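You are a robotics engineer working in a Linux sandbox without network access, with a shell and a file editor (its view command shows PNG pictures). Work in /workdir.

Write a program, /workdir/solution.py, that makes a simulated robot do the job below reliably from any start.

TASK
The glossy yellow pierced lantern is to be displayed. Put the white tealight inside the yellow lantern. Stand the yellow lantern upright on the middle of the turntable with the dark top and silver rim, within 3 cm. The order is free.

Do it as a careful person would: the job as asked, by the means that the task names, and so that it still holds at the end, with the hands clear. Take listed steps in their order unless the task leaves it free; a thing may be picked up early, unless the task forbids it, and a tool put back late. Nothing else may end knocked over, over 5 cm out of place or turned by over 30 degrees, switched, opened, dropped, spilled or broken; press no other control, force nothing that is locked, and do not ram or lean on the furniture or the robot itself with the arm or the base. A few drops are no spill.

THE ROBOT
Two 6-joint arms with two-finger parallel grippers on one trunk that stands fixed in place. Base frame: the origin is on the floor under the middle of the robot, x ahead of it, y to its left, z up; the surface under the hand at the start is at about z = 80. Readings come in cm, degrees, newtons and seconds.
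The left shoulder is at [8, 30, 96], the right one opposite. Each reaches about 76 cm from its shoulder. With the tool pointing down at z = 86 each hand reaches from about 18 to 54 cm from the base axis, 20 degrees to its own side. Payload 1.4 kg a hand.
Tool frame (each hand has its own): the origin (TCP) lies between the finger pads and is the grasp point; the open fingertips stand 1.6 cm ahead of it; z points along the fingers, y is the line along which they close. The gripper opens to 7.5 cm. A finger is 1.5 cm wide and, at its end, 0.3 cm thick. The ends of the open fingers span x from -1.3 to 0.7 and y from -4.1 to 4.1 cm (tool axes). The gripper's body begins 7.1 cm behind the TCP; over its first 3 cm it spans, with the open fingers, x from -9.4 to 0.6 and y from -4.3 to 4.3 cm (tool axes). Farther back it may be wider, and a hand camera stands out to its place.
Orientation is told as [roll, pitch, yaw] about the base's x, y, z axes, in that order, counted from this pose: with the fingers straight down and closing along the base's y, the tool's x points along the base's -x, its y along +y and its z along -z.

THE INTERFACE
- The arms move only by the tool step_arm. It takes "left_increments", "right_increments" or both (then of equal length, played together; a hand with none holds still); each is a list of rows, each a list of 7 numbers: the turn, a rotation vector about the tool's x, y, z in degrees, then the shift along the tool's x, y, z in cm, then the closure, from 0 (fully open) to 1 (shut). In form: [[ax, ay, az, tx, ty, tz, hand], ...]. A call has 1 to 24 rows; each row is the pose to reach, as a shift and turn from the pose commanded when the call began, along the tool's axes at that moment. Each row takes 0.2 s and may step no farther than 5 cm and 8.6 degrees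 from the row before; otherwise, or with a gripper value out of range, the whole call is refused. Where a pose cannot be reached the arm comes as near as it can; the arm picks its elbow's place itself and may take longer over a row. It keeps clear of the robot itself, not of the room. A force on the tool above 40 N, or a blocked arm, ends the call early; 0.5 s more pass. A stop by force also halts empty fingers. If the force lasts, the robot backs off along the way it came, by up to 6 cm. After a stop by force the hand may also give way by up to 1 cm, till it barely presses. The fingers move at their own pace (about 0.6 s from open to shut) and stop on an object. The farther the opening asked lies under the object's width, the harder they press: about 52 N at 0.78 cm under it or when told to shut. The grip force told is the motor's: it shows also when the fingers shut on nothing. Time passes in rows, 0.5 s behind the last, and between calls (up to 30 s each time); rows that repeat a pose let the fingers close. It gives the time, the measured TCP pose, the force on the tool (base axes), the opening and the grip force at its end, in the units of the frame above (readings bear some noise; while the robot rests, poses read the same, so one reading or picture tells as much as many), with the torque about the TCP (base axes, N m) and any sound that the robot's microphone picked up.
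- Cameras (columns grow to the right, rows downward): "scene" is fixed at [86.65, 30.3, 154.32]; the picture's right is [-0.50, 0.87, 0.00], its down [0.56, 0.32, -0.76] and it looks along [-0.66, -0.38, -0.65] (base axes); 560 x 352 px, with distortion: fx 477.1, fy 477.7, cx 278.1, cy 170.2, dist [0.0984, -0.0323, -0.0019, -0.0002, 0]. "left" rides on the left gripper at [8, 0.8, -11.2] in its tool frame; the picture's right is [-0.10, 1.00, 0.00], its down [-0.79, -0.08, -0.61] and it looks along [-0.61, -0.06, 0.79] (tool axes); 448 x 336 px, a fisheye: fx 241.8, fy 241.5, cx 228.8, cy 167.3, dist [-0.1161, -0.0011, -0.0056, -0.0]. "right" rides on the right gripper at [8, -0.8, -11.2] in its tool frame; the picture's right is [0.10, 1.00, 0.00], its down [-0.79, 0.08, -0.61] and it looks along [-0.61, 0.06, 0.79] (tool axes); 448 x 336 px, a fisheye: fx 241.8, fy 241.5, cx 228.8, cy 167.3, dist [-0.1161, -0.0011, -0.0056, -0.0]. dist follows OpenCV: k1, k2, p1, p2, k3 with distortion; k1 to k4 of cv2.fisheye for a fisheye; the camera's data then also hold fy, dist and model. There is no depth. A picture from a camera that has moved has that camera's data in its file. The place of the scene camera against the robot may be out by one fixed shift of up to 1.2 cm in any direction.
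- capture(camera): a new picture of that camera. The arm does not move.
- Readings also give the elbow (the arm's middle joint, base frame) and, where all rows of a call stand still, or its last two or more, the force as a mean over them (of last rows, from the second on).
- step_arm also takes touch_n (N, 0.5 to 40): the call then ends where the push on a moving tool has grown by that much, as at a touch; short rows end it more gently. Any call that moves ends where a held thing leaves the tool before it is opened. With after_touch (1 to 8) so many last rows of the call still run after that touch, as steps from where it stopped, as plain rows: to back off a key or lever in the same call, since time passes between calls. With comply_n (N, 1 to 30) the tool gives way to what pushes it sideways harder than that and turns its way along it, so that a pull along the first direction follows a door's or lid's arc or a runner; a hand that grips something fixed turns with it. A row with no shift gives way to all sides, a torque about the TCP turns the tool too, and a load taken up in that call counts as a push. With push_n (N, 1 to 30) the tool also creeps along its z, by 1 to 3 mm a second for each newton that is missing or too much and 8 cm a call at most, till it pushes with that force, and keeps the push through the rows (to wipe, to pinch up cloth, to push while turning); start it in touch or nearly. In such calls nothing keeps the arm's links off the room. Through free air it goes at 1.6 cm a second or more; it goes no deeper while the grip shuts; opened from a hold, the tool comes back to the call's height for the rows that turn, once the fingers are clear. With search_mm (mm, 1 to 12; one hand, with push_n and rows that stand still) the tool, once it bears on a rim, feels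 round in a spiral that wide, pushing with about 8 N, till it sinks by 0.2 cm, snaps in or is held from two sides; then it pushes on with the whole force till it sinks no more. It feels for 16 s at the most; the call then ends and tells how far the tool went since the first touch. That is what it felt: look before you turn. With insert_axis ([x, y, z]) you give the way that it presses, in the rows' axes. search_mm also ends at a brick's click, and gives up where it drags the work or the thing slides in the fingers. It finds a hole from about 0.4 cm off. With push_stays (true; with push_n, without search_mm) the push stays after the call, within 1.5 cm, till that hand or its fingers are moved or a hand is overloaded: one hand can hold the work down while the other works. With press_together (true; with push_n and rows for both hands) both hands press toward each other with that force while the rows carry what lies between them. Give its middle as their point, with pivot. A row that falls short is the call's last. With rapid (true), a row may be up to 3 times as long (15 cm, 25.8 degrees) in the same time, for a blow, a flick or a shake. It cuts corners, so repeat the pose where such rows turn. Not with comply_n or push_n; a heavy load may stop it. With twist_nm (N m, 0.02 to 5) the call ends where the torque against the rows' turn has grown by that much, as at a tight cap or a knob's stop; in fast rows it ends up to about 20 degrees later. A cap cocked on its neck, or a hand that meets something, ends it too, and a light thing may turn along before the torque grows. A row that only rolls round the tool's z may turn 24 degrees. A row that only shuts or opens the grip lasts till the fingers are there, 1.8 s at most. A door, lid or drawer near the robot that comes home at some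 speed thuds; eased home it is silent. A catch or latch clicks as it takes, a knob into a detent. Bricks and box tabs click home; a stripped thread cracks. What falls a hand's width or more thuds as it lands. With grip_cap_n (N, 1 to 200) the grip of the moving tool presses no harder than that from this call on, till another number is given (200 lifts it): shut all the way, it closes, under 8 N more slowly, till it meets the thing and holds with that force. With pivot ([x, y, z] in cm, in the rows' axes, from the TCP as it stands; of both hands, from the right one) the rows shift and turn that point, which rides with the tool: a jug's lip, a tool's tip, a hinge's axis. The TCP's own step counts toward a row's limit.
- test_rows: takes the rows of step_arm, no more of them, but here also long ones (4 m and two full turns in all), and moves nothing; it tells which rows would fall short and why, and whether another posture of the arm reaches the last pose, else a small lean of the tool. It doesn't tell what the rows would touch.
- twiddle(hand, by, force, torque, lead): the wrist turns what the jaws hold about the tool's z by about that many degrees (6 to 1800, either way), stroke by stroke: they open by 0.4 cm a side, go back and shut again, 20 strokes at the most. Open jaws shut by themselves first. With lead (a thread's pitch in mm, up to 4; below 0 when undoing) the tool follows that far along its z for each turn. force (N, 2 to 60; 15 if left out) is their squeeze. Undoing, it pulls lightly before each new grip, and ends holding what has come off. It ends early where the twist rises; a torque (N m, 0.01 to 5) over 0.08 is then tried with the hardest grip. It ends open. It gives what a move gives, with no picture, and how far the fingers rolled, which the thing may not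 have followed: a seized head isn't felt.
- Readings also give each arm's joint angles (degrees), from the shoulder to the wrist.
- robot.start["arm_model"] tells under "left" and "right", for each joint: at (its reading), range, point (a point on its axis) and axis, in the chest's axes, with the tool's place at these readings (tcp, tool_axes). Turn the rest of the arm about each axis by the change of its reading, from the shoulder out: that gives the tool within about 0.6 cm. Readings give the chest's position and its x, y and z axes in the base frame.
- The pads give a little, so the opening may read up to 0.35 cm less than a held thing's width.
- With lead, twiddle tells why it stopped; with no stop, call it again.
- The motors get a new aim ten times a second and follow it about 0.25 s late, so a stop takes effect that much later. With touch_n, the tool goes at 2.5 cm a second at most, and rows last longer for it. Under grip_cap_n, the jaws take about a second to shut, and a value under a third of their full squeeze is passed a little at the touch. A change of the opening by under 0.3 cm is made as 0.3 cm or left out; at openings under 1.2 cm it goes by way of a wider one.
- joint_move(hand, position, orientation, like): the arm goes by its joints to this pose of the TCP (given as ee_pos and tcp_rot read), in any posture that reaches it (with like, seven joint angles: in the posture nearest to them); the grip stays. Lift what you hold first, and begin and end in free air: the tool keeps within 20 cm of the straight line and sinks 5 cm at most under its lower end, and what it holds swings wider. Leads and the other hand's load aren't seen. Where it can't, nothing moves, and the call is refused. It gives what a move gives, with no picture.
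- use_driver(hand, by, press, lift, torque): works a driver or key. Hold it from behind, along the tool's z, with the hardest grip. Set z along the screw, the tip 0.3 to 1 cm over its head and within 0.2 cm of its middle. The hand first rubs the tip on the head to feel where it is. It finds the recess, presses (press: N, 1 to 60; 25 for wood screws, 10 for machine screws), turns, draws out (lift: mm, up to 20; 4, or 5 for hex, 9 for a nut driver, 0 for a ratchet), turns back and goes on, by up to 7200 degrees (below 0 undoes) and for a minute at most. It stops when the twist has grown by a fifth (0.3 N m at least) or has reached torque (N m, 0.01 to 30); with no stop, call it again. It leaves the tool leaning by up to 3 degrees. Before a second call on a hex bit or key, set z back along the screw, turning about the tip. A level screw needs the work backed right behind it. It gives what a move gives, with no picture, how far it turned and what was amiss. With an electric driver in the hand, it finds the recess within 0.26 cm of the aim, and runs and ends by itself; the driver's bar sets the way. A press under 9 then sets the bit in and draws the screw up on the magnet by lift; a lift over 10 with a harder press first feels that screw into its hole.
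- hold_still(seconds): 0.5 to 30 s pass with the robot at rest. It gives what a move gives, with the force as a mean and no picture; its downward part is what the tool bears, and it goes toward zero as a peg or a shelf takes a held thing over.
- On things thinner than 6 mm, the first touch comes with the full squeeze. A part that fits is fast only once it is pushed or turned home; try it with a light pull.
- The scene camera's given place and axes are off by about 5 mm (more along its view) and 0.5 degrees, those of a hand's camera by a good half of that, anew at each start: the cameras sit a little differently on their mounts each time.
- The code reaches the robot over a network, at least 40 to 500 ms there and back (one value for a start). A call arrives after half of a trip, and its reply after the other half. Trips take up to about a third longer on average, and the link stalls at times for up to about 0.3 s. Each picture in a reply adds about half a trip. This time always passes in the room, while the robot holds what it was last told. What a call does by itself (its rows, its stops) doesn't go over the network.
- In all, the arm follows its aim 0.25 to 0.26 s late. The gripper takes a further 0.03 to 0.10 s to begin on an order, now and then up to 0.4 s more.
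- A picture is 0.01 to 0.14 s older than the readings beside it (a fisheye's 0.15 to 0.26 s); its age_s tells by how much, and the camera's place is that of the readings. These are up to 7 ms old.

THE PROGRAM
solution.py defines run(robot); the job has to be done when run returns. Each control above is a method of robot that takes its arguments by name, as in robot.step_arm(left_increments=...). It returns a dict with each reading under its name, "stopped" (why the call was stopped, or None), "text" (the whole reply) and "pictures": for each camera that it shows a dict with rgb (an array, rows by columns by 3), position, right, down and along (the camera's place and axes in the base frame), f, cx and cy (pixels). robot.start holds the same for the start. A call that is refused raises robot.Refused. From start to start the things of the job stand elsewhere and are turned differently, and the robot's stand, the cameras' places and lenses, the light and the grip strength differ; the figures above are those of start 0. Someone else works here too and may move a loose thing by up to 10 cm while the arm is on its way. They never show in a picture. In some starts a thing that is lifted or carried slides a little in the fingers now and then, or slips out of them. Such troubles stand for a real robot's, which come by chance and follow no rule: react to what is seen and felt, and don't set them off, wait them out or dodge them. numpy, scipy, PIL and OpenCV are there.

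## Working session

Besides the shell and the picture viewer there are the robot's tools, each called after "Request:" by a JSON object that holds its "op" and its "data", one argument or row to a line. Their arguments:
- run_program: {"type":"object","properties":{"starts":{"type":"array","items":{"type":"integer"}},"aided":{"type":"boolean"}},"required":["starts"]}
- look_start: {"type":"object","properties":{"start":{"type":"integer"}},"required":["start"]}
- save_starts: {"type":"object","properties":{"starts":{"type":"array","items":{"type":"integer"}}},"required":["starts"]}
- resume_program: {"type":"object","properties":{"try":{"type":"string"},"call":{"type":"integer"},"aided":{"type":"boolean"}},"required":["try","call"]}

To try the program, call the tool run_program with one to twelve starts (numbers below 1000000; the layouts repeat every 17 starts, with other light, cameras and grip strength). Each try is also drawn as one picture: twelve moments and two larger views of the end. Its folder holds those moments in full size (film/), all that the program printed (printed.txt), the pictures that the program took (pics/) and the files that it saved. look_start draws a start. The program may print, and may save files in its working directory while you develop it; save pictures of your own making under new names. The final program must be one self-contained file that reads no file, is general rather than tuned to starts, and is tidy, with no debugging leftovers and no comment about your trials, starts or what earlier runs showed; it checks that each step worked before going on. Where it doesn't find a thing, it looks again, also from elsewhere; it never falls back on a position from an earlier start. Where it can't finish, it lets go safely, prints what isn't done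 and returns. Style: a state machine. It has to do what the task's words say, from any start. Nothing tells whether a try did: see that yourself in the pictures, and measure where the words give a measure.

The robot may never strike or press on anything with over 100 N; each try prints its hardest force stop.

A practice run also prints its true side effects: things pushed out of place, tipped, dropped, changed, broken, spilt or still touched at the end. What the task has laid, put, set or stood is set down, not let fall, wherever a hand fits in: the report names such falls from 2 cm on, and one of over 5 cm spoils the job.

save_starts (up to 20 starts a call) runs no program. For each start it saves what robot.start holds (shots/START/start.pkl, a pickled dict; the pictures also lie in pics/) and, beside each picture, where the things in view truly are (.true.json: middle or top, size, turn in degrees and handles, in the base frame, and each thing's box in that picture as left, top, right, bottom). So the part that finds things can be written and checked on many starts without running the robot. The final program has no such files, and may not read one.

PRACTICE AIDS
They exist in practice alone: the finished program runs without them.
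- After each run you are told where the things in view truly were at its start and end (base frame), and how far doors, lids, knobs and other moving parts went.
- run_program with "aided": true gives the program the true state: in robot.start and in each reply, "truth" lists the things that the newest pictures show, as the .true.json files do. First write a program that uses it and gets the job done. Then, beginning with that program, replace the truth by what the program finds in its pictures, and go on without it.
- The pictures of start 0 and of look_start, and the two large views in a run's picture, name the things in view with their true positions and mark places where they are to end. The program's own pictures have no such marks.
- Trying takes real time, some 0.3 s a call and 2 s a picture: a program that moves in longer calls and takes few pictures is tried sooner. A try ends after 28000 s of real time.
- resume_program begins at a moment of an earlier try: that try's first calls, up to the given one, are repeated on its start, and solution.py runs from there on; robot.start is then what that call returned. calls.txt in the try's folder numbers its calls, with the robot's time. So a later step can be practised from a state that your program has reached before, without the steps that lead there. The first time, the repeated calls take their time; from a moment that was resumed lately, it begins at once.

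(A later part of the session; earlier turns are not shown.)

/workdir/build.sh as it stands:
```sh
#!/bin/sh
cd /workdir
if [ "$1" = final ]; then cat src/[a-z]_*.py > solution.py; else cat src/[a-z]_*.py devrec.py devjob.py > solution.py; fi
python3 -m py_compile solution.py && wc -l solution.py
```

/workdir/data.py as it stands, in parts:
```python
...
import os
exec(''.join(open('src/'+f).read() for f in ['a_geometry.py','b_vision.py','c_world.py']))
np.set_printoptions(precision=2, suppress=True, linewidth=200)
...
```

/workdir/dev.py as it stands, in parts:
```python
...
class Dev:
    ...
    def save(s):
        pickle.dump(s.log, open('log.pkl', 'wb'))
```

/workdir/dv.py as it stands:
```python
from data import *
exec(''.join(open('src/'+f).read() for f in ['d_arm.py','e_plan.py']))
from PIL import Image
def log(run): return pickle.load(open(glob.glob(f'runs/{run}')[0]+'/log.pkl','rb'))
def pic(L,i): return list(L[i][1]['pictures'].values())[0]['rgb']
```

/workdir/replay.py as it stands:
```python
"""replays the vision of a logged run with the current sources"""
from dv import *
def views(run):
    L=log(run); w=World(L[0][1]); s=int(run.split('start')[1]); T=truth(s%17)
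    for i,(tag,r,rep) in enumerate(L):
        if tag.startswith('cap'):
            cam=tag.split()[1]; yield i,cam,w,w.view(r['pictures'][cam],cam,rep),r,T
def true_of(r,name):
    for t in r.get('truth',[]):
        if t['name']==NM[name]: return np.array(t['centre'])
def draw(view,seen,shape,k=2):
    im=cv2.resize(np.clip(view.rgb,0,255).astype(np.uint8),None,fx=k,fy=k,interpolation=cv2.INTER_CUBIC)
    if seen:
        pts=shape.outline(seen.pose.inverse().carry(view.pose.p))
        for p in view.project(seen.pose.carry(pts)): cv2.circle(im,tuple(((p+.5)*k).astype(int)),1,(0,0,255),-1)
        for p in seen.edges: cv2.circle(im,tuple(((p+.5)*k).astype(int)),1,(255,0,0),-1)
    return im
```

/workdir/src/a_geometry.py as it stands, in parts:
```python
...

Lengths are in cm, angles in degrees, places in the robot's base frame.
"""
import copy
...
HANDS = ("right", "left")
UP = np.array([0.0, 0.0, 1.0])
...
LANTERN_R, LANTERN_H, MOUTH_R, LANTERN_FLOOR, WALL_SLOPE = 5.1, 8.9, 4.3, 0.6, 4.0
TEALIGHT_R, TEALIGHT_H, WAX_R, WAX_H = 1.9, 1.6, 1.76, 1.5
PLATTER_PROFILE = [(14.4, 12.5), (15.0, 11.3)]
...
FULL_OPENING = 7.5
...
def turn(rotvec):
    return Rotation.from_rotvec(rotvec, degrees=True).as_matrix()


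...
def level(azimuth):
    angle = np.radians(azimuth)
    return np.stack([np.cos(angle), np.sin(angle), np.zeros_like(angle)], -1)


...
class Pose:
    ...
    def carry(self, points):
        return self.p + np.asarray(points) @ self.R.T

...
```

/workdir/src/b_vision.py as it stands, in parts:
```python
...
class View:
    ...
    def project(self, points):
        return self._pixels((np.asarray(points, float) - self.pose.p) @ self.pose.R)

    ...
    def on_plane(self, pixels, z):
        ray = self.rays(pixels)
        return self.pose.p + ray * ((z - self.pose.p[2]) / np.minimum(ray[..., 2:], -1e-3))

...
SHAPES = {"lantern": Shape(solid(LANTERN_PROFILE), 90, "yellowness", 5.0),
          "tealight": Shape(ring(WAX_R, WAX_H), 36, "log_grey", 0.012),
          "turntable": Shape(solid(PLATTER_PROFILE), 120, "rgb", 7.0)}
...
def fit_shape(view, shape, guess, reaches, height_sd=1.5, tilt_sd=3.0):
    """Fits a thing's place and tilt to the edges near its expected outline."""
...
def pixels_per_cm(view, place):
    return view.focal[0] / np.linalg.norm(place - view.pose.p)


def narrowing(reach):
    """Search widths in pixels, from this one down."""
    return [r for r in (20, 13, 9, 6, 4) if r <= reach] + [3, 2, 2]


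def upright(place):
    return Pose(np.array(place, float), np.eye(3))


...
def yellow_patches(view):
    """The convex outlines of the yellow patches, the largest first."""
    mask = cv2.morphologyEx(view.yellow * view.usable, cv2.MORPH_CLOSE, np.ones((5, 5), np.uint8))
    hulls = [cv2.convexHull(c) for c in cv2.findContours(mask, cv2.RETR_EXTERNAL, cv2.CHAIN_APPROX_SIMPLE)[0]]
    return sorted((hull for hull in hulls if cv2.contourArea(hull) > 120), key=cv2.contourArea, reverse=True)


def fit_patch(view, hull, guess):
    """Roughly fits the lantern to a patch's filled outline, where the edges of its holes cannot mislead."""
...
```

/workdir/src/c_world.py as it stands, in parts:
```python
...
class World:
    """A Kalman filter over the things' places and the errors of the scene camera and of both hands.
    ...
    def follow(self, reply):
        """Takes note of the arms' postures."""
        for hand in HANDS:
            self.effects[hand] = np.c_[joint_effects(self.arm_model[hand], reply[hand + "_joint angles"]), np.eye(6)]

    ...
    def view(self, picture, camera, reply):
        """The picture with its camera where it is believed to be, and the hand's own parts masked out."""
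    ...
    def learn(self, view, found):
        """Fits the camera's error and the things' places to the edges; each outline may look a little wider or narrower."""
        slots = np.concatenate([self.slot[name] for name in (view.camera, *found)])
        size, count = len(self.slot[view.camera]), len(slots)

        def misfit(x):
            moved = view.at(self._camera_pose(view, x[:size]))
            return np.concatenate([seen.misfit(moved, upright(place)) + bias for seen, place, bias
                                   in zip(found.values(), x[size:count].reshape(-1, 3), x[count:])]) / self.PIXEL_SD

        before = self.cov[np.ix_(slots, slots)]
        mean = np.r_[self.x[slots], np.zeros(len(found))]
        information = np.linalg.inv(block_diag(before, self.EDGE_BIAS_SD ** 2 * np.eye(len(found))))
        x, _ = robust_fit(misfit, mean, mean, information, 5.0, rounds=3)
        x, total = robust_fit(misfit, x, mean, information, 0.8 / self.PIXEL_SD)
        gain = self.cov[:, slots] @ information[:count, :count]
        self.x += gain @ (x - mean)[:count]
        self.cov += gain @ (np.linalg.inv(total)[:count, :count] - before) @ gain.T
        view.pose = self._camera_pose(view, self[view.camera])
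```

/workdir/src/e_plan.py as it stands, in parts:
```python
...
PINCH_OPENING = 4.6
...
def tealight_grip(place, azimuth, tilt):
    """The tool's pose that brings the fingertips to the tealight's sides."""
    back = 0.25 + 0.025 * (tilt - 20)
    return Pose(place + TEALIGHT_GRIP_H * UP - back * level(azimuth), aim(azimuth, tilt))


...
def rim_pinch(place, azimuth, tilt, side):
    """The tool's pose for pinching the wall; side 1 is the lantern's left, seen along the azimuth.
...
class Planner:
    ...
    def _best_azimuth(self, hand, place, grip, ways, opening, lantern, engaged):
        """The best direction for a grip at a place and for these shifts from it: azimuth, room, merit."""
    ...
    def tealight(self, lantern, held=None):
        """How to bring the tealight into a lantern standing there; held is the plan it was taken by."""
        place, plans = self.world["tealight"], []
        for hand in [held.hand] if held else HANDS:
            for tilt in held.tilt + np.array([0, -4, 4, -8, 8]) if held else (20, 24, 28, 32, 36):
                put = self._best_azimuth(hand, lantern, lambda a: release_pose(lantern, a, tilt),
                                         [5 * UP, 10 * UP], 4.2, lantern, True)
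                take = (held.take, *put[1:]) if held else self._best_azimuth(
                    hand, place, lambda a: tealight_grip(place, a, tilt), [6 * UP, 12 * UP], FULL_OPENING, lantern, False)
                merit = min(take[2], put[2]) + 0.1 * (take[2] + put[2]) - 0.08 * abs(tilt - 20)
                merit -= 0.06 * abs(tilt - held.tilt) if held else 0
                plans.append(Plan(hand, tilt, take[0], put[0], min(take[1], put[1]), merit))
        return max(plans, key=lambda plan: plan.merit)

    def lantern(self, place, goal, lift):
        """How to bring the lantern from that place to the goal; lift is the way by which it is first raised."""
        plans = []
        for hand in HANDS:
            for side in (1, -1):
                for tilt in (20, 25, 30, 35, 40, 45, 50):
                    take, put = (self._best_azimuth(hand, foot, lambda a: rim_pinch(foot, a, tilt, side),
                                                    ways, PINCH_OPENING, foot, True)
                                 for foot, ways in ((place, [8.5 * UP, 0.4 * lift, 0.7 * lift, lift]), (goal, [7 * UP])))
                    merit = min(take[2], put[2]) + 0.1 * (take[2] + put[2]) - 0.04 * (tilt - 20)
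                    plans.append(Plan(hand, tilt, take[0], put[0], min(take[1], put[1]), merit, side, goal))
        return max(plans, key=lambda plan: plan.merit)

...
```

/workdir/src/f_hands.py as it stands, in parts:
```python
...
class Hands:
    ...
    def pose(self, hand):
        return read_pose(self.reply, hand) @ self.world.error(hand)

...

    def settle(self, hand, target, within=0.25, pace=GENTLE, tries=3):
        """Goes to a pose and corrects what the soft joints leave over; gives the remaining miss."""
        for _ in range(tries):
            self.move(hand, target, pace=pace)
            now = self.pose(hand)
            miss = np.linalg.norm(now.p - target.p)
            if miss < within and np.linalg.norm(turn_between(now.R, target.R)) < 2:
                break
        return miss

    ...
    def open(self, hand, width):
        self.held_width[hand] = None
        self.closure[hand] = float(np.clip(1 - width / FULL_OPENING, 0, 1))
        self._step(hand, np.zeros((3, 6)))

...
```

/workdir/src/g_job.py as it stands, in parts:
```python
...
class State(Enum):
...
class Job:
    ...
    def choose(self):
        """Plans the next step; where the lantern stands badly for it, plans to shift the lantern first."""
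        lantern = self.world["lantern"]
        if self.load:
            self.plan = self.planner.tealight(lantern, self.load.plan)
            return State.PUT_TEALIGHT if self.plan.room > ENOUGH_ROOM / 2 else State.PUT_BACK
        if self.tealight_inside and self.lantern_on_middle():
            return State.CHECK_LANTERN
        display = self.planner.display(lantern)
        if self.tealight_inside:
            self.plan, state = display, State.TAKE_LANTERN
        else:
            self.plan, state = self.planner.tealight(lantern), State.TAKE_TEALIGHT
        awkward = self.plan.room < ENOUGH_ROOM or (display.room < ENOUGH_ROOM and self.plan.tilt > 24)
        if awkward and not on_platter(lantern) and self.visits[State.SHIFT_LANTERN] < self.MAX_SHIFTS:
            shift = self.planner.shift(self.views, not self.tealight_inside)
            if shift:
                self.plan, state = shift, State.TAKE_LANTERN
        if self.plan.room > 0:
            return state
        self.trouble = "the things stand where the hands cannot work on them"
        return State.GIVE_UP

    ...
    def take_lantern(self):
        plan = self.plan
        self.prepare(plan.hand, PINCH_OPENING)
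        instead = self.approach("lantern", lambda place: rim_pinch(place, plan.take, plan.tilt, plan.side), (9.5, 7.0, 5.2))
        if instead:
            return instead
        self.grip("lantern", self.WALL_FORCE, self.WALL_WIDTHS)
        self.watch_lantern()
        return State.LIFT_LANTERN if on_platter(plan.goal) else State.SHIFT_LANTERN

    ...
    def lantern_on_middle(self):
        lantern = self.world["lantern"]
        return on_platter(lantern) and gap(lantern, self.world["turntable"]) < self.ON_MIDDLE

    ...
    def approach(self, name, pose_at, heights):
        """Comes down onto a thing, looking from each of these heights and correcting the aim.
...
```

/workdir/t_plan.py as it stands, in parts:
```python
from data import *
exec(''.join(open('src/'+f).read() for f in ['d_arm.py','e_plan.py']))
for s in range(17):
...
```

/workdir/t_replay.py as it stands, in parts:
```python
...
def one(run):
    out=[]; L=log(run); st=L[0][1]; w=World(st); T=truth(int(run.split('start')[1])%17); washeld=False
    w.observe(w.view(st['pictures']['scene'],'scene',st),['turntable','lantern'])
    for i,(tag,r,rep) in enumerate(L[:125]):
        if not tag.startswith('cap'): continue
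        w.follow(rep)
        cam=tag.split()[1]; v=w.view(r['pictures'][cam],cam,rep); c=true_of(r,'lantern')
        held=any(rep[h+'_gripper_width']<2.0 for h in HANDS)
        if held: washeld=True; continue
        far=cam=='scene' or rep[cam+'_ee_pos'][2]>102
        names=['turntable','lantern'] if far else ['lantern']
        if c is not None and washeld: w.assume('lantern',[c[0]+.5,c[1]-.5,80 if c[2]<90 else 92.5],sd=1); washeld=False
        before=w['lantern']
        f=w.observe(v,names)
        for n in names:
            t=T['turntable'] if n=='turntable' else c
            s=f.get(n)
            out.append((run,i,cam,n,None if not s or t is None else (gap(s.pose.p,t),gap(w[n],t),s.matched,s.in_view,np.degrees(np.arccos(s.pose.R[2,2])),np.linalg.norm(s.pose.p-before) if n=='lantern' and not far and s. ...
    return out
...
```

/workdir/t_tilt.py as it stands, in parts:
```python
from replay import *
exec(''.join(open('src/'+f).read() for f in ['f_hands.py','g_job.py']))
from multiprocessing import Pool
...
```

```bash
cd /workdir; cat > t_lie.py <<'E'
from replay import *
def lying(middle, az, tilt=88):
    R=turn(tilt*level(az+90)); return Pose(middle-R@[0,0,LANTERN_H/2],R)
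def fits(v):
    H=yellow_patches(v)
    if not H: return None
    hull=H[0]; m=cv2.moments(hull); mid=v.on_plane(np.array([m['m10'],m['m01']])/m['m00'],85.0)
    out=[]
    for az in [None]+list(range(0,360,30)):
        g=upright(np.r_[mid[:2],80]) if az is None else lying(mid,float(az))
        g=fit_patch(v,hull,g)
        out.append(fit_shape(v,SHAPES['lantern'],g,narrowing(1.0*pixels_per_cm(v,mid)),tilt_sd=3 if az is None else 10))
    return out
if __name__=='__main__':
  ims=[]
  for run,first in (('007_start3',54),('010_start11',75)):
    L=log(run); w=World(L[0][1]); n=0
    for i,(tag,r,rep) in enumerate(L):
        if not tag.startswith('cap') or i<first or n>=9: continue
        cam=tag.split()[1]; w.follow(rep); v=w.view(r['pictures'][cam],cam,rep); F=fits(v)
        if not F or F[0].in_view<.5: continue
        n+=1
        b=max(F,key=lambda s:s.matched); ax=b.pose.R[:,2]
        print(run,i,cam,'up %.2f'%F[0].matched,(100*np.array([s.matched for s in F[1:]])).astype(int),'view %.2f'%b.in_view,'az %.0f tilt %.0f'%(np.degrees(np.arctan2(ax[1],ax[0])),np.degrees(np.arccos(ax[2]))),b.pose.carry([0,0,4.5]),true_of(r,'lantern'))
        im=draw(v,b,SHAPES['lantern']); c=(2*v.project(b.pose.carry([0,0,4.5]))).astype(int)
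        im=cv2.copyMakeBorder(im,130,130,130,130,cv2.BORDER_CONSTANT); c=np.clip(c,0,[im.shape[1]-260,im.shape[0]-260]); ims.append(im[c[1]:c[1]+260,c[0]:c[0]+260][20:-20,20:-20])
  ims+= [ims[0]*0]*(-len(ims)%6)
  Image.fromarray(np.vstack([np.hstack(ims[k:k+6]) for k in range(0,len(ims),6)])).save('my/a.png')
E
python3 t_lie.py
```

```text
007_start3 58 scene up 0.49 [23 67 72 37 52 33 57 94 94 32 72 35] view 1.00 az -144 tilt 84 [ 52.71 -11.56  85.32] [ 52.4 -11.2  85.1]
007_start3 59 right up 0.46 [57 97 48 55 41 38 60 98 65 54 40 44] view 1.00 az -146 tilt 82 [ 53.12 -11.79  86.21] [ 52.4 -11.2  85.1]
007_start3 60 left up 0.60 [34 47 46 42 42 50 61 73 57 51 48 47] view 1.00 az -148 tilt 84 [ 51.86 -11.77  84.49] [ 52.4 -11.2  85.1]
007_start3 63 right up 0.40 [53 58 57 31 30 33 45 98 97 40 33 37] view 1.00 az -146 tilt 84 [ 52.87 -10.55  85.56] [ 52.4 -11.2  85.1]
007_start3 69 scene up 0.49 [30 68 71 42 55 33 53 95 93 38 74 34] view 1.00 az -144 tilt 84 [ 52.7  -11.61  85.25] [ 52.4 -11.2  85.1]
007_start3 70 right up 0.49 [51 92 74 55 53 46 54 94 95 56 56 63] view 1.00 az -146 tilt 83 [ 53.27 -11.81  86.17] [ 52.4 -11.2  85.1]
007_start3 71 left up 0.60 [24 47 40 42 43 40 66 73 61 47 50 48] view 1.00 az -148 tilt 84 [ 51.9  -12.16  84.36] [ 52.4 -11.2  85.1]
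007_start3 75 right up 0.41 [53 52 46 35 32 31 48 97 97 35 35 36] view 1.00 az -146 tilt 84 [ 52.86 -10.51  85.53] [ 52.4 -11.2  85.1]
007_start3 79 right up 0.22 [54 45 54 25 40 32 50 86 88 33 41 41] view 0.92 az -146 tilt 84 [ 52.7  -10.5   85.56] [ 52.4 -11.2  85.1]
010_start11 78 scene up 0.29 [36 35 48 50 45 36 40 34 50 44 36 31] view 1.00 az 78 tilt 79 [44.97  2.72 85.98] [45.8  3.3 85.5]
010_start11 79 right up 0.76 [40 91 91 76 35 63 48 61 68 67 50 57] view 1.00 az 56 tilt 76 [49.65  1.82 86.81] [45.8  3.3 85.5]
010_start11 80 left up 0.37 [56 58 27 54 44 56 52 31 44 43 40 42] view 1.00 az 41 tilt 73 [43.49  3.34 81.67] [45.8  3.3 85.5]
010_start11 82 left up 0.40 [38 60 46 34 48 46 51 33 38 35 34 37] view 1.00 az 45 tilt 74 [46.    3.92 84.03] [45.8  3.3 85.5]
010_start11 84 right up 0.66 [30 72 90 55 40 56 35 61 61 40 37 58] view 1.00 az 58 tilt 67 [48.66  3.78 87.49] [45.8  3.3 85.5]
010_start11 85 scene up 0.29 [41 36 50 50 45 36 41 35 48 43 37 31] view 1.00 az 60 tilt 79 [45.12  2.78 85.96] [45.8  3.3 85.5]
010_start11 87 right up 0.59 [25 65 65 34 42 51 35 62 63 25 48 38] view 0.67 az 53 tilt 78 [49.86  2.52 86.13] [45.8  3.3 85.5]
010_start11 88 scene up 0.27 [36 36 50 48 44 33 37 34 47 41 36 31] view 1.00 az 61 tilt 78 [45.3   2.84 86.16] [45.8  3.3 85.5]
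010_start11 91 scene up 0.31 [36 34 51 54 50 44 42 34 47 41 36 28] view 1.00 az 79 tilt 80 [44.44  2.54 85.51] [45.8  3.3 85.5]
```

View /workdir/my/a.png

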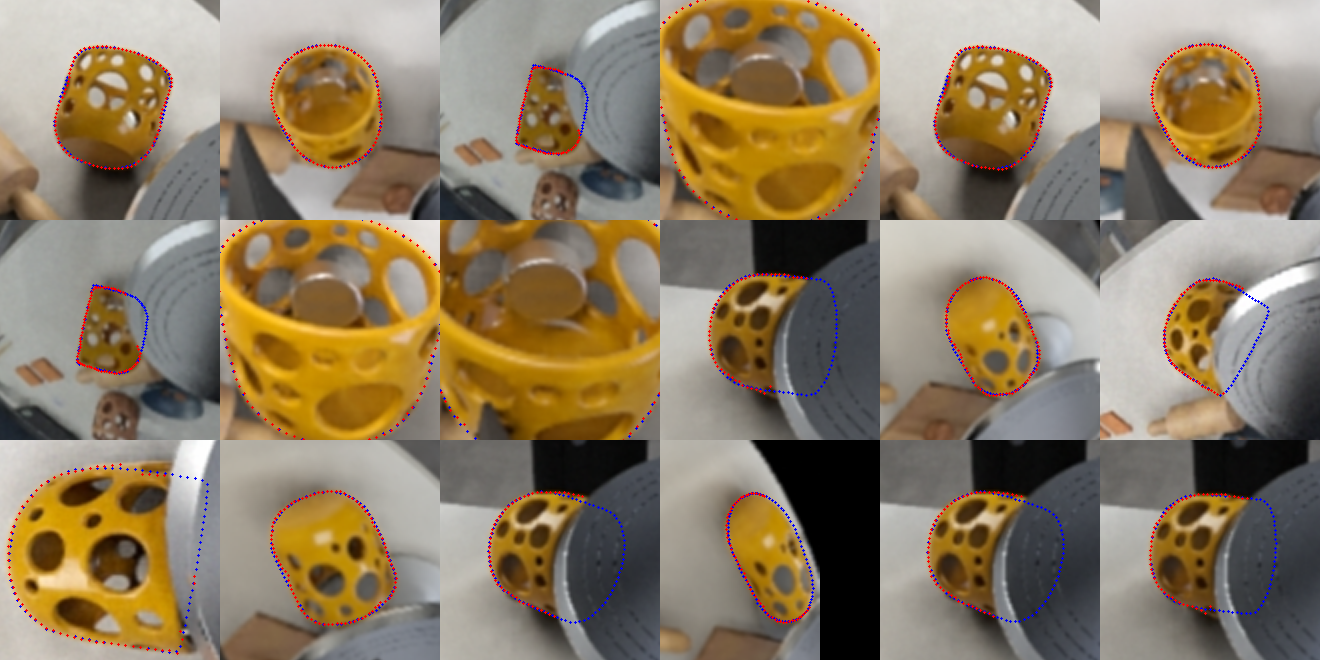

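```bash
cd /workdir; cp -r src old/src_012; python3 - <<'E'
import re
def sub(f,a,b):
    s=open('src/'+f).read(); assert s.count(a)==1,(f,a,s.count(a)); open('src/'+f,'w').write(s.replace(a,b))
sub('a_geometry.py','''Lengths are in cm, angles in degrees, places in the robot's base frame.
''','''The things are found by fitting their outlines to the pictures; a filter learns the errors of the cameras and
hands along with their places. The lantern is wider than the gripper opens, so it is carried by a pinch on its wall.
Lengths are in cm, angles in degrees, places in the robot's base frame.
''')
sub('c_world.py','''        """Fits the camera's error and the things' places to the edges; each outline may look a little wider or narrower."""''',
 '''        """Fits the camera's error and the things' places to the edges; an outline may look a little wide or narrow."""''')
sub('e_plan.py','''                take = (held.take, *put[1:]) if held else self._best_azimuth(
                    hand, place, lambda a: tealight_grip(place, a, tilt), [6 * UP, 12 * UP], FULL_OPENING, lantern, False)
''','''                if held:
                    take = (held.take, *put[1:])
                else:
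                    take = self._best_azimuth(hand, place, lambda a: tealight_grip(place, a, tilt),
                                              [6 * UP, 12 * UP], FULL_OPENING, lantern, False)
''')
sub('e_plan.py','''        plans = []
        for hand in HANDS:
            for side in (1, -1):
''','''        plans = []
        ends = (place, [8.5 * UP, 0.4 * lift, 0.7 * lift, lift]), (goal, [7 * UP])
        for hand in HANDS:
            for side in (1, -1):
''')
sub('e_plan.py','''                                                    ways, PINCH_OPENING, foot, True)
                                 for foot, ways in ((place, [8.5 * UP, 0.4 * lift, 0.7 * lift, lift]), (goal, [7 * UP])))
''','''                                                    ways, PINCH_OPENING, foot, True) for foot, ways in ends)
''')
sub('g_job.py','''        instead = self.approach("lantern", lambda place: rim_pinch(place, plan.take, plan.tilt, plan.side), (9.5, 7.0, 5.2))
''','''        instead = self.approach("lantern", lambda place: rim_pinch(place, plan.take, plan.tilt, plan.side),
                                (9.5, 7.0, 5.2))
''')
sub('g_job.py','''        if self.tealight_inside and self.lantern_on_middle():
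            return State.CHECK_LANTERN
        display = self.planner.display(lantern)
        if self.tealight_inside:
            self.plan, state = display, State.TAKE_LANTERN
        else:
''','''        display = self.planner.display(lantern)
        if self.tealight_inside:
            self.plan, state = display, State.TAKE_LANTERN
            if self.lantern_on_middle():
                return State.CHECK_LANTERN
        else:
''')
sub('f_hands.py','''    def settle(self, hand, target, within=0.25, pace=GENTLE, tries=3):''','''    def settle(self, hand, target, slack=0.25, pace=GENTLE, tries=3):''')
sub('f_hands.py','if miss < within and','if miss < slack and')
for f in ('f_hands.py','g_job.py'):
    s=open('src/'+f).read().replace('within=','slack='); open('src/'+f,'w').write(s)
E
awk 'length>120{print FILENAME": "FNR}' src/*.py; ./build.sh final; python3 -m pyflakes solution.py 2>&1 | head; python3 - <<'E'
import ast,re
s=open('/workdir/solution.py').read(); t=ast.parse(s)
names=set()
for n in ast.walk(t):
    if isinstance(n,(ast.FunctionDef,ast.ClassDef)): names.add(n.name)
    if isinstance(n,ast.Name) and isinstance(n.ctx,ast.Store): names.add(n.id)
    if isinstance(n,ast.alias): names.add(n.asname or n.name)
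print([n for n in names if len(re.findall(r'\b'+re.escape(n)+r'\b',s))<2])
print(re.findall(r'.*(?:truth|open\(["\']|pickle|dbg).*',s))
E
```

```text
1329 solution.py
python3.13: No module named pyflakes
['check_tealight', 'put_lantern', 'put_tealight', 'TEALIGHT_R', 'check_lantern', '__matmul__', 'TEALIGHT_H', 'choose', 'glance', 'take_lantern', '__getitem__', 'survey', 'take_tealight', 'lift_lantern', 'give_up', 'shift_lantern']
[]
```

```bash
cd /workdir; sed -i 's/^TEALIGHT_R, TEALIGHT_H, WAX_R, WAX_H = 1.9, 1.6, 1.76, 1.5/WAX_R, WAX_H = 1.76, 1.5    # the top of the tealight/' src/a_geometry.py; grep -n 'WAX_R, WAX_H' src/a_geometry.py; ./build.sh final; md5sum solution.py; cp solution.py old/final_a.py
```

```text
26:WAX_R, WAX_H = 1.76, 1.5    # the top of the tealight
1329 solution.py
582127f8e6b0a1aa7a2dfba2db0ce99a  solution.py
```

Request:
{"op": "run_program", "data": {
  "starts": [49,50,51,52,53,54,55,56]
}}

```text
start 49: the program ran to its end; ended at 143 s after 106 calls; force stops 0; side effects: none; picture: runs/013_start49/film.png
truly, at the start (base frame, cm): tealight middle [44.6, -35.8, 80.8], turned 113.0 degrees; pierced lantern middle [41.3, -6.4, 84.5], turned -167.0 degrees; top of the turntable top [47.0, 15.0, 92.5], turned -90.0 degrees; rolling pin middle [58.5, -19.0, 82.8], turned -90.0 degrees; bisque test tile middle [57.0, -47.0, 80.4], turned -90.0 degrees; wooden rib middle [63.0, 37.3, 80.3], turned -20.0 degrees; turntable platter middle [47.0, 15.0, 91.9], turned to -0.0 degrees (shut 0.0, open 90.0); turntable base middle [47.0, 15.0, 85.1], turned -90.0 degrees; cordless drill middle [65.8, 54.9, 89.3], turned 10.0 degrees; stirring stick middle [35.0, -61.0, 80.2], turned -92.0 degrees; pierced leather-hard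 cup middle [72.0, -35.0, 84.5], turned -50.0 degrees; bisque test tile middle [57.0, -57.0, 80.4], turned -90.0 degrees; scrap dish middle [70.0, -18.0, 81.8], turned -90.0 degrees; liner brush middle [43.3, -61.0, 80.5], turned -89.0 degrees; large ball of soft clay middle [65.0, 21.0, 83.4]; mop brush middle [40.0, -61.0, 80.5], turned -92.0 degrees
truly, at the end (base frame, cm): tealight middle [47.2, 16.5, 93.9], turned -151.0 degrees; pierced lantern middle [46.9, 14.9, 97.0], turned -140.0 degrees; top of the turntable top [47.0, 15.0, 92.5], turned -89.0 degrees; turntable platter middle [47.0, 15.0, 91.9], turned to 1.2 degrees (shut 0.0, open 90.0); turntable base middle [47.0, 15.0, 85.1], turned -90.0 degrees; rolling pin middle [58.5, -19.0, 82.8], turned -90.0 degrees; bisque test tile middle [57.0, -47.0, 80.4], turned -90.0 degrees; wooden rib middle [63.0, 37.3, 80.3], turned -20.0 degrees; stirring stick middle [35.0, -61.0, 80.2], turned -92.0 degrees; liner brush middle [43.3, -61.0, 80.5], turned -89.0 degrees; mop brush middle [40.0, -61.0, 80.5], turned -92.0 degrees; cut-out clay disc middle [68.0, -18.0, 80.9], turned -90.0 degrees; round brush middle [46.6, -61.0, 80.5], turned -86.0 degrees; bisque test tile middle [57.0, -57.0, 80.4], turned -90.0 degrees; clay board middle [65.5, 15.0, 80.6], turned -88.0 degrees; cordless drill middle [65.8, 54.9, 89.3], turned 10.0 degrees
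truly, parts that move: turntable platter turns from 0 (shut) to 90 (open) degrees: -0 at the start, -0 to 1.3 on the way, 1.2 at the end; drill clutch ring turns from 0 (shut) to 320 (open) degrees: 320.4 at the start, 320.4 to 320.4 on the way, 320.4 at the end; drill chuck with its bit turns from 0 (shut) to 90 (open) degrees: 0 at the start, 0 to 0 on the way, 0 at the end; wheel speed dial turns from 0 (shut) to 240 (open) degrees: 0 at the start, 0 to 0 on the way, 0 at the end; water spray bottle trigger turns from 0 (shut) to 20 (open) degrees: -0 at the start, -0 to -0 on the way, -0 at the end
The tealight is not where it was; looking for it.

start 50: the program ran to its end; ended at 164 s after 104 calls; force stops 0; side effects: none; picture: runs/013_start50/film.png
truly, at the start (base frame, cm): tealight middle [40.2, -40.3, 80.8], turned 10.0 degrees; pierced lantern middle [44.2, -10.6, 84.5], turned 80.0 degrees; top of the turntable top [47.0, 10.0, 92.5], turned -90.0 degrees; stirring stick middle [35.0, -66.0, 80.2], turned -92.0 degrees; mop brush middle [40.0, -66.0, 80.5], turned -92.0 degrees; liner brush middle [43.3, -66.0, 80.5], turned -89.0 degrees; round brush middle [46.6, -66.0, 80.5], turned -86.0 degrees; turntable platter middle [47.0, 10.0, 91.9], turned to -0.0 degrees (shut 0.0, open 90.0); turntable base middle [47.0, 10.0, 85.1], turned -90.0 degrees; bisque test tile middle [57.0, -62.0, 80.4], turned -90.0 degrees; bisque test tile middle [57.0, -52.0, 80.4], turned -90.0 degrees; wooden rib middle [63.0, 32.3, 80.3], turned -20.0 degrees; large ball of soft clay middle [65.0, 16.0, 83.4]; water spray bottle trigger middle [53.0, -85.1, 98.0], turned to -0.0 degrees (shut 0.0, open 20.0); cordless drill middle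 [65.8, 49.9, 89.3], turned 10.0 degrees; clay board middle [65.5, 10.0, 80.6], turned -88.0 degrees
truly, at the end (base frame, cm): tealight middle [47.8, 9.5, 93.9], turned 67.0 degrees; pierced lantern middle [47.7, 9.4, 97.0], turned 115.0 degrees; top of the turntable top [47.0, 10.0, 92.5], turned -99.0 degrees; turntable platter middle [47.0, 10.0, 91.9], turned to -9.3 degrees (shut 0.0, open 90.0); turntable base middle [47.0, 10.0, 85.1], turned -90.0 degrees; rolling pin middle [58.5, -24.0, 82.8], turned -90.0 degrees; wooden rib middle [63.0, 32.3, 80.3], turned -20.0 degrees; large ball of soft clay middle [65.0, 16.0, 83.4]; bisque test tile middle [57.0, -52.0, 80.4], turned -90.0 degrees; cordless drill middle [65.8, 49.9, 89.3], turned 10.0 degrees; cut-out clay disc middle [68.0, -23.0, 80.9], turned -90.0 degrees; stirring stick middle [35.0, -66.0, 80.2], turned -92.0 degrees
truly, parts that move: turntable platter turns from 0 (shut) to 90 (open) degrees: -0 at the start, -9.5 to -0 on the way, -9.3 at the end; water spray bottle trigger turns from 0 (shut) to 20 (open) degrees: -0 at the start, -0 to -0 on the way, -0 at the end; drill trigger slides from 0 (shut) to 8 (open) mm: -0 at the start, -0 to -0 on the way, -0 at the end
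The lantern is not where it was; looking for it.

start 51: the program ran to its end; ended at 90 s after 67 calls; force stops 0; side effects: none; picture: runs/013_start51/film.png
truly, at the start (base frame, cm): tealight middle [32.7, -30.3, 80.8], turned -17.0 degrees; pierced lantern middle [35.5, -14.4, 84.5], turned 31.0 degrees; top of the turntable top [47.0, 10.0, 92.5], turned -90.0 degrees; rolling pin middle [58.5, -24.0, 82.8], turned -90.0 degrees; turntable platter middle [47.0, 10.0, 91.9], turned to -0.0 degrees (shut 0.0, open 90.0); turntable base middle [47.0, 10.0, 85.1], turned -90.0 degrees; bisque test tile middle [57.0, -52.0, 80.4], turned -90.0 degrees; cut-out clay disc middle [68.0, -23.0, 80.9], turned -90.0 degrees; cut-out clay disc middle [70.0, -25.0, 80.9], turned -90.0 degrees; scrap dish middle [70.0, -23.0, 81.8], turned -90.0 degrees; cut-out clay disc middle [70.0, -21.0, 80.9], turned -90.0 degrees; wooden rib middle [63.0, 32.3, 80.3], turned -20.0 degrees; cut-out clay disc middle [72.0, -23.0, 80.9], turned -90.0 degrees; pierced leather-hard cup middle [72.0, -40.0, 84.5], turned -50.0 degrees; stirring stick middle [35.0, -66.0, 80.2], turned -92.0 degrees; bisque test tile middle [57.0, -62.0, 80.4], turned -90.0 degrees
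truly, at the end (base frame, cm): tealight middle [48.0, 9.6, 93.9], turned 31.0 degrees; pierced lantern middle [47.9, 9.0, 97.0], turned 51.0 degrees; top of the turntable top [47.0, 10.0, 92.5], turned -88.0 degrees; turntable platter middle [47.0, 10.0, 91.9], turned to 1.6 degrees (shut 0.0, open 90.0); turntable base middle [47.0, 10.0, 85.1], turned -90.0 degrees; rolling pin middle [58.5, -24.0, 82.8], turned -90.0 degrees; wooden rib middle [63.0, 32.3, 80.3], turned -20.0 degrees; large ball of soft clay middle [65.0, 16.0, 83.4]; bisque test tile middle [57.0, -52.0, 80.4], turned -90.0 degrees; cordless drill middle [65.8, 49.9, 89.3], turned 10.0 degrees; cut-out clay disc middle [68.0, -23.0, 80.9], turned -90.0 degrees; stirring stick middle [35.0, -66.0, 80.2], turned -92.0 degrees
truly, parts that move: turntable platter turns from 0 (shut) to 90 (open) degrees: -0 at the start, -0 to 1.9 on the way, 1.6 at the end

start 52: the program ran to its end; ended at 149 s after 100 calls; force stops 0; side effects: none; picture: runs/013_start52/film.png
truly, at the start (base frame, cm): tealight middle [44.2, -17.5, 80.8], turned -81.0 degrees; pierced lantern middle [57.5, -11.7, 84.5], turned 170.0 degrees; top of the turntable top [57.0, 15.0, 92.5], turned -90.0 degrees; turntable platter middle [57.0, 15.0, 91.9], turned to -0.0 degrees (shut 0.0, open 90.0); turntable base middle [57.0, 15.0, 85.1], turned -90.0 degrees; rolling pin middle [68.5, -19.0, 82.8], turned -90.0 degrees; stirring stick middle [45.0, -61.0, 80.2], turned -92.0 degrees; bisque test tile middle [67.0, -47.0, 80.4], turned -90.0 degrees; mop brush middle [50.0, -61.0, 80.5], turned -92.0 degrees; liner brush middle [53.3, -61.0, 80.5], turned -89.0 degrees; round brush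 middle [56.6, -61.0, 80.5], turned -86.0 degrees; bisque test tile middle [67.0, -57.0, 80.4], turned -90.0 degrees; cut-out clay disc middle [78.0, -18.0, 80.9], turned -90.0 degrees; cut-out clay disc middle [80.0, -20.0, 80.9], turned -90.0 degrees; scrap dish middle [80.0, -18.0, 81.8], turned -90.0 degrees; pierced leather-hard cup middle [82.0, -35.0, 84.5], turned -50.0 degrees
truly, at the end (base frame, cm): tealight middle [57.7, 14.0, 93.9], turned -63.0 degrees; pierced lantern middle [57.4, 13.7, 97.0], turned -171.0 degrees; top of the turntable top [57.0, 15.0, 92.5], turned -94.0 degrees; turntable platter middle [57.0, 15.0, 91.9], turned to -4.1 degrees (shut 0.0, open 90.0); turntable base middle [57.0, 15.0, 85.1], turned -90.0 degrees; stirring stick middle [45.0, -61.0, 80.2], turned -92.0 degrees
truly, parts that move: turntable platter turns from 0 (shut) to 90 (open) degrees: -0 at the start, -4.1 to -0 on the way, -4.1 at the end

start 53: the program ran to its end; ended at 221 s after 131 calls; force stops 0; side effects: none; picture: runs/013_start53/film.png
truly, at the start (base frame, cm): tealight middle [37.3, -31.8, 80.8], turned 168.0 degrees; pierced lantern middle [47.8, -19.4, 84.5], turned 37.0 degrees; top of the turntable top [52.0, 10.0, 92.5], turned -90.0 degrees; turntable platter middle [52.0, 10.0, 91.9], turned to -0.0 degrees (shut 0.0, open 90.0); turntable base middle [52.0, 10.0, 85.1], turned -90.0 degrees; rolling pin middle [63.5, -24.0, 82.8], turned -90.0 degrees; wooden rib middle [68.0, 32.3, 80.3], turned -20.0 degrees; bisque test tile middle [62.0, -52.0, 80.4], turned -90.0 degrees; large ball of soft clay middle [70.0, 16.0, 83.4]; cut-out clay disc middle [73.0, -23.0, 80.9], turned -90.0 degrees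; cut-out clay disc middle [75.0, -25.0, 80.9], turned -90.0 degrees; scrap dish middle [75.0, -23.0, 81.8], turned -90.0 degrees; stirring stick middle [40.0, -66.0, 80.2], turned -92.0 degrees; cordless drill middle [70.8, 49.9, 89.3], turned 10.0 degrees; clay board middle [70.5, 10.0, 80.6], turned -88.0 degrees; cut-out clay disc middle [75.0, -21.0, 80.9], turned -90.0 degrees
truly, at the end (base frame, cm): tealight middle [52.3, 9.8, 93.9], turned -123.0 degrees; pierced lantern middle [53.0, 9.4, 97.0], turned 42.0 degrees; top of the turntable top [52.0, 10.0, 92.5], turned -93.0 degrees; turntable platter middle [52.0, 10.0, 91.9], turned to -2.6 degrees (shut 0.0, open 90.0); turntable base middle [52.0, 10.0, 85.1], turned -90.0 degrees; rolling pin middle [63.5, -24.0, 82.8], turned -90.0 degrees; wooden rib middle [68.0, 32.3, 80.3], turned -20.0 degrees
truly, parts that move: turntable platter turns from 0 (shut) to 90 (open) degrees: -0 at the start, -3.1 to 1.3 on the way, -2.6 at the end; drill direction selector slides from -4 (shut) to 4 (open) mm: 4 at the start, 4 to 4 on the way, 4 at the end; drill trigger slides from 0 (shut) to 8 (open) mm: -0 at the start, -0 to -0 on the way, -0 at the end; drill clutch ring turns from 0 (shut) to 320 (open) degrees: 320.4 at the start, 320.4 to 320.4 on the way, 320.4 at the end

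start 54: the program ran to its end; ended at 110 s after 79 calls; force stops 0; side effects: none; picture: runs/013_start54/film.png
truly, at the start (base frame, cm): tealight middle [47.9, -28.5, 80.8], turned -33.0 degrees; pierced lantern middle [46.1, -11.1, 84.5], turned -131.0 degrees; top of the turntable top [52.0, 15.0, 92.5], turned -90.0 degrees; stirring stick middle [40.0, -61.0, 80.2], turned -92.0 degrees; mop brush middle [45.0, -61.0, 80.5], turned -92.0 degrees; liner brush middle [48.3, -61.0, 80.5], turned -89.0 degrees; round brush middle [51.6, -61.0, 80.5], turned -86.0 degrees; turntable platter middle [52.0, 15.0, 91.9], turned to -0.0 degrees (shut 0.0, open 90.0); turntable base middle [52.0, 15.0, 85.1], turned -90.0 degrees; bisque test tile middle [62.0, -57.0, 80.4], turned -90.0 degrees; bisque test tile middle [62.0, -47.0, 80.4], turned -90.0 degrees; water spray bottle trigger middle [58.0, -80.1, 98.0], turned to -0.0 degrees (shut 0.0, open 20.0); wooden rib middle [68.0, 37.3, 80.3], turned -20.0 degrees; water spray bottle middle [59.0, -83.0, 91.2], turned -70.0 degrees; large ball of soft clay middle [70.0, 21.0, 83.4]; clay board middle [70.5, 15.0, 80.6], turned -88.0 degrees
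truly, at the end (base frame, cm): tealight middle [51.2, 14.0, 93.9], turned -11.0 degrees; pierced lantern middle [51.8, 12.7, 97.0], turned -134.0 degrees; top of the turntable top [52.0, 15.0, 92.5], turned -92.0 degrees; turntable platter middle [52.0, 15.0, 91.9], turned to -1.6 degrees (shut 0.0, open 90.0); turntable base middle [52.0, 15.0, 85.1], turned -90.0 degrees; rolling pin middle [63.5, -19.0, 82.8], turned -90.0 degrees; stirring stick middle [40.0, -61.0, 80.2], turned -92.0 degrees; bisque test tile middle [62.0, -47.0, 80.4], turned -90.0 degrees; mop brush middle [45.0, -61.0, 80.5], turned -92.0 degrees; wooden rib middle [68.0, 37.3, 80.3], turned -20.0 degrees; large ball of soft clay middle [70.0, 21.0, 83.4]; liner brush middle [48.3, -61.0, 80.5], turned -89.0 degrees
truly, parts that move: turntable platter turns from 0 (shut) to 90 (open) degrees: -0 at the start, -1.7 to -0 on the way, -1.6 at the end; water spray bottle trigger turns from 0 (shut) to 20 (open) degrees: -0 at the start, -0 to -0 on the way, -0 at the end
The tealight is not where it was; looking for it.

start 55: the program ran to its end; ended at 98 s after 68 calls; force stops 0; side effects: none; picture: runs/013_start55/film.png
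truly, at the start (base frame, cm): tealight middle [56.3, -15.7, 80.8], turned 67.0 degrees; pierced lantern middle [45.2, -9.3, 84.5], turned -126.0 degrees; top of the turntable top [52.0, 15.0, 92.5], turned -90.0 degrees; turntable platter middle [52.0, 15.0, 91.9], turned to -0.0 degrees (shut 0.0, open 90.0); rolling pin middle [63.5, -19.0, 82.8], turned -90.0 degrees; turntable base middle [52.0, 15.0, 85.1], turned -90.0 degrees; bisque test tile middle [62.0, -47.0, 80.4], turned -90.0 degrees; stirring stick middle [40.0, -61.0, 80.2], turned -92.0 degrees; liner brush middle [48.3, -61.0, 80.5], turned -89.0 degrees; mop brush middle [45.0, -61.0, 80.5], turned -92.0 degrees; bisque test tile middle [62.0, -57.0, 80.4], turned -90.0 degrees; cut-out clay disc middle [73.0, -18.0, 80.9], turned -90.0 degrees; round brush middle [51.6, -61.0, 80.5], turned -86.0 degrees; cut-out clay disc middle [75.0, -20.0, 80.9], turned -90.0 degrees; pierced leather-hard cup middle [77.0, -35.0, 84.5], turned -50.0 degrees; scrap dish middle [75.0, -18.0, 81.8], turned -90.0 degrees
truly, at the end (base frame, cm): tealight middle [52.8, 14.8, 93.9], turned 47.0 degrees; pierced lantern middle [52.6, 14.4, 97.0], turned -120.0 degrees; top of the turntable top [52.0, 15.0, 92.5], turned -90.0 degrees; turntable platter middle [52.0, 15.0, 91.9], turned to -0.1 degrees (shut 0.0, open 90.0); turntable base middle [52.0, 15.0, 85.1], turned -90.0 degrees; rolling pin middle [63.5, -19.0, 82.8], turned -90.0 degrees; stirring stick middle [40.0, -61.0, 80.2], turned -92.0 degrees; bisque test tile middle [62.0, -47.0, 80.4], turned -90.0 degrees; wooden rib middle [68.0, 37.3, 80.3], turned -20.0 degrees; mop brush middle [45.0, -61.0, 80.5], turned -92.0 degrees
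truly, parts that move: turntable platter turns from 0 (shut) to 90 (open) degrees: -0 at the start, -0.1 to -0 on the way, -0.1 at the end

start 56: the program ran to its end; ended at 93 s after 65 calls; force stops 0; side effects: none; picture: runs/013_start56/film.png
truly, at the start (base frame, cm): tealight middle [53.9, -20.6, 80.8], turned 91.0 degrees; pierced lantern middle [45.1, -3.3, 84.5], turned -19.0 degrees; top of the turntable top [57.0, 15.0, 92.5], turned -90.0 degrees; turntable platter middle [57.0, 15.0, 91.9], turned to -0.0 degrees (shut 0.0, open 90.0); turntable base middle [57.0, 15.0, 85.1], turned -90.0 degrees; rolling pin middle [68.5, -19.0, 82.8], turned -90.0 degrees; stirring stick middle [45.0, -61.0, 80.2], turned -92.0 degrees; bisque test tile middle [67.0, -47.0, 80.4], turned -90.0 degrees; mop brush middle [50.0, -61.0, 80.5], turned -92.0 degrees; liner brush middle [53.3, -61.0, 80.5], turned -89.0 degrees; round brush middle [56.6, -61.0, 80.5], turned -86.0 degrees; bisque test tile middle [67.0, -57.0, 80.4], turned -90.0 degrees; cut-out clay disc middle [78.0, -18.0, 80.9], turned -90.0 degrees; scrap dish middle [80.0, -18.0, 81.8], turned -90.0 degrees; pierced leather-hard cup middle [82.0, -35.0, 84.5], turned -50.0 degrees; wooden rib middle [73.0, 37.3, 80.3], turned -20.0 degrees
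truly, at the end (base frame, cm): tealight middle [58.7, 15.7, 93.9], turned 114.0 degrees; pierced lantern middle [57.9, 15.2, 97.0], turned -20.0 degrees; top of the turntable top [57.0, 15.0, 92.5], turned -98.0 degrees; turntable platter middle [57.0, 15.0, 91.9], turned to -8.2 degrees (shut 0.0, open 90.0); turntable base middle [57.0, 15.0, 85.1], turned -90.0 degrees; stirring stick middle [45.0, -61.0, 80.2], turned -92.0 degrees
truly, parts that move: turntable platter turns from 0 (shut) to 90 (open) degrees: -0 at the start, -8.2 to -0 on the way, -8.2 at the end
```

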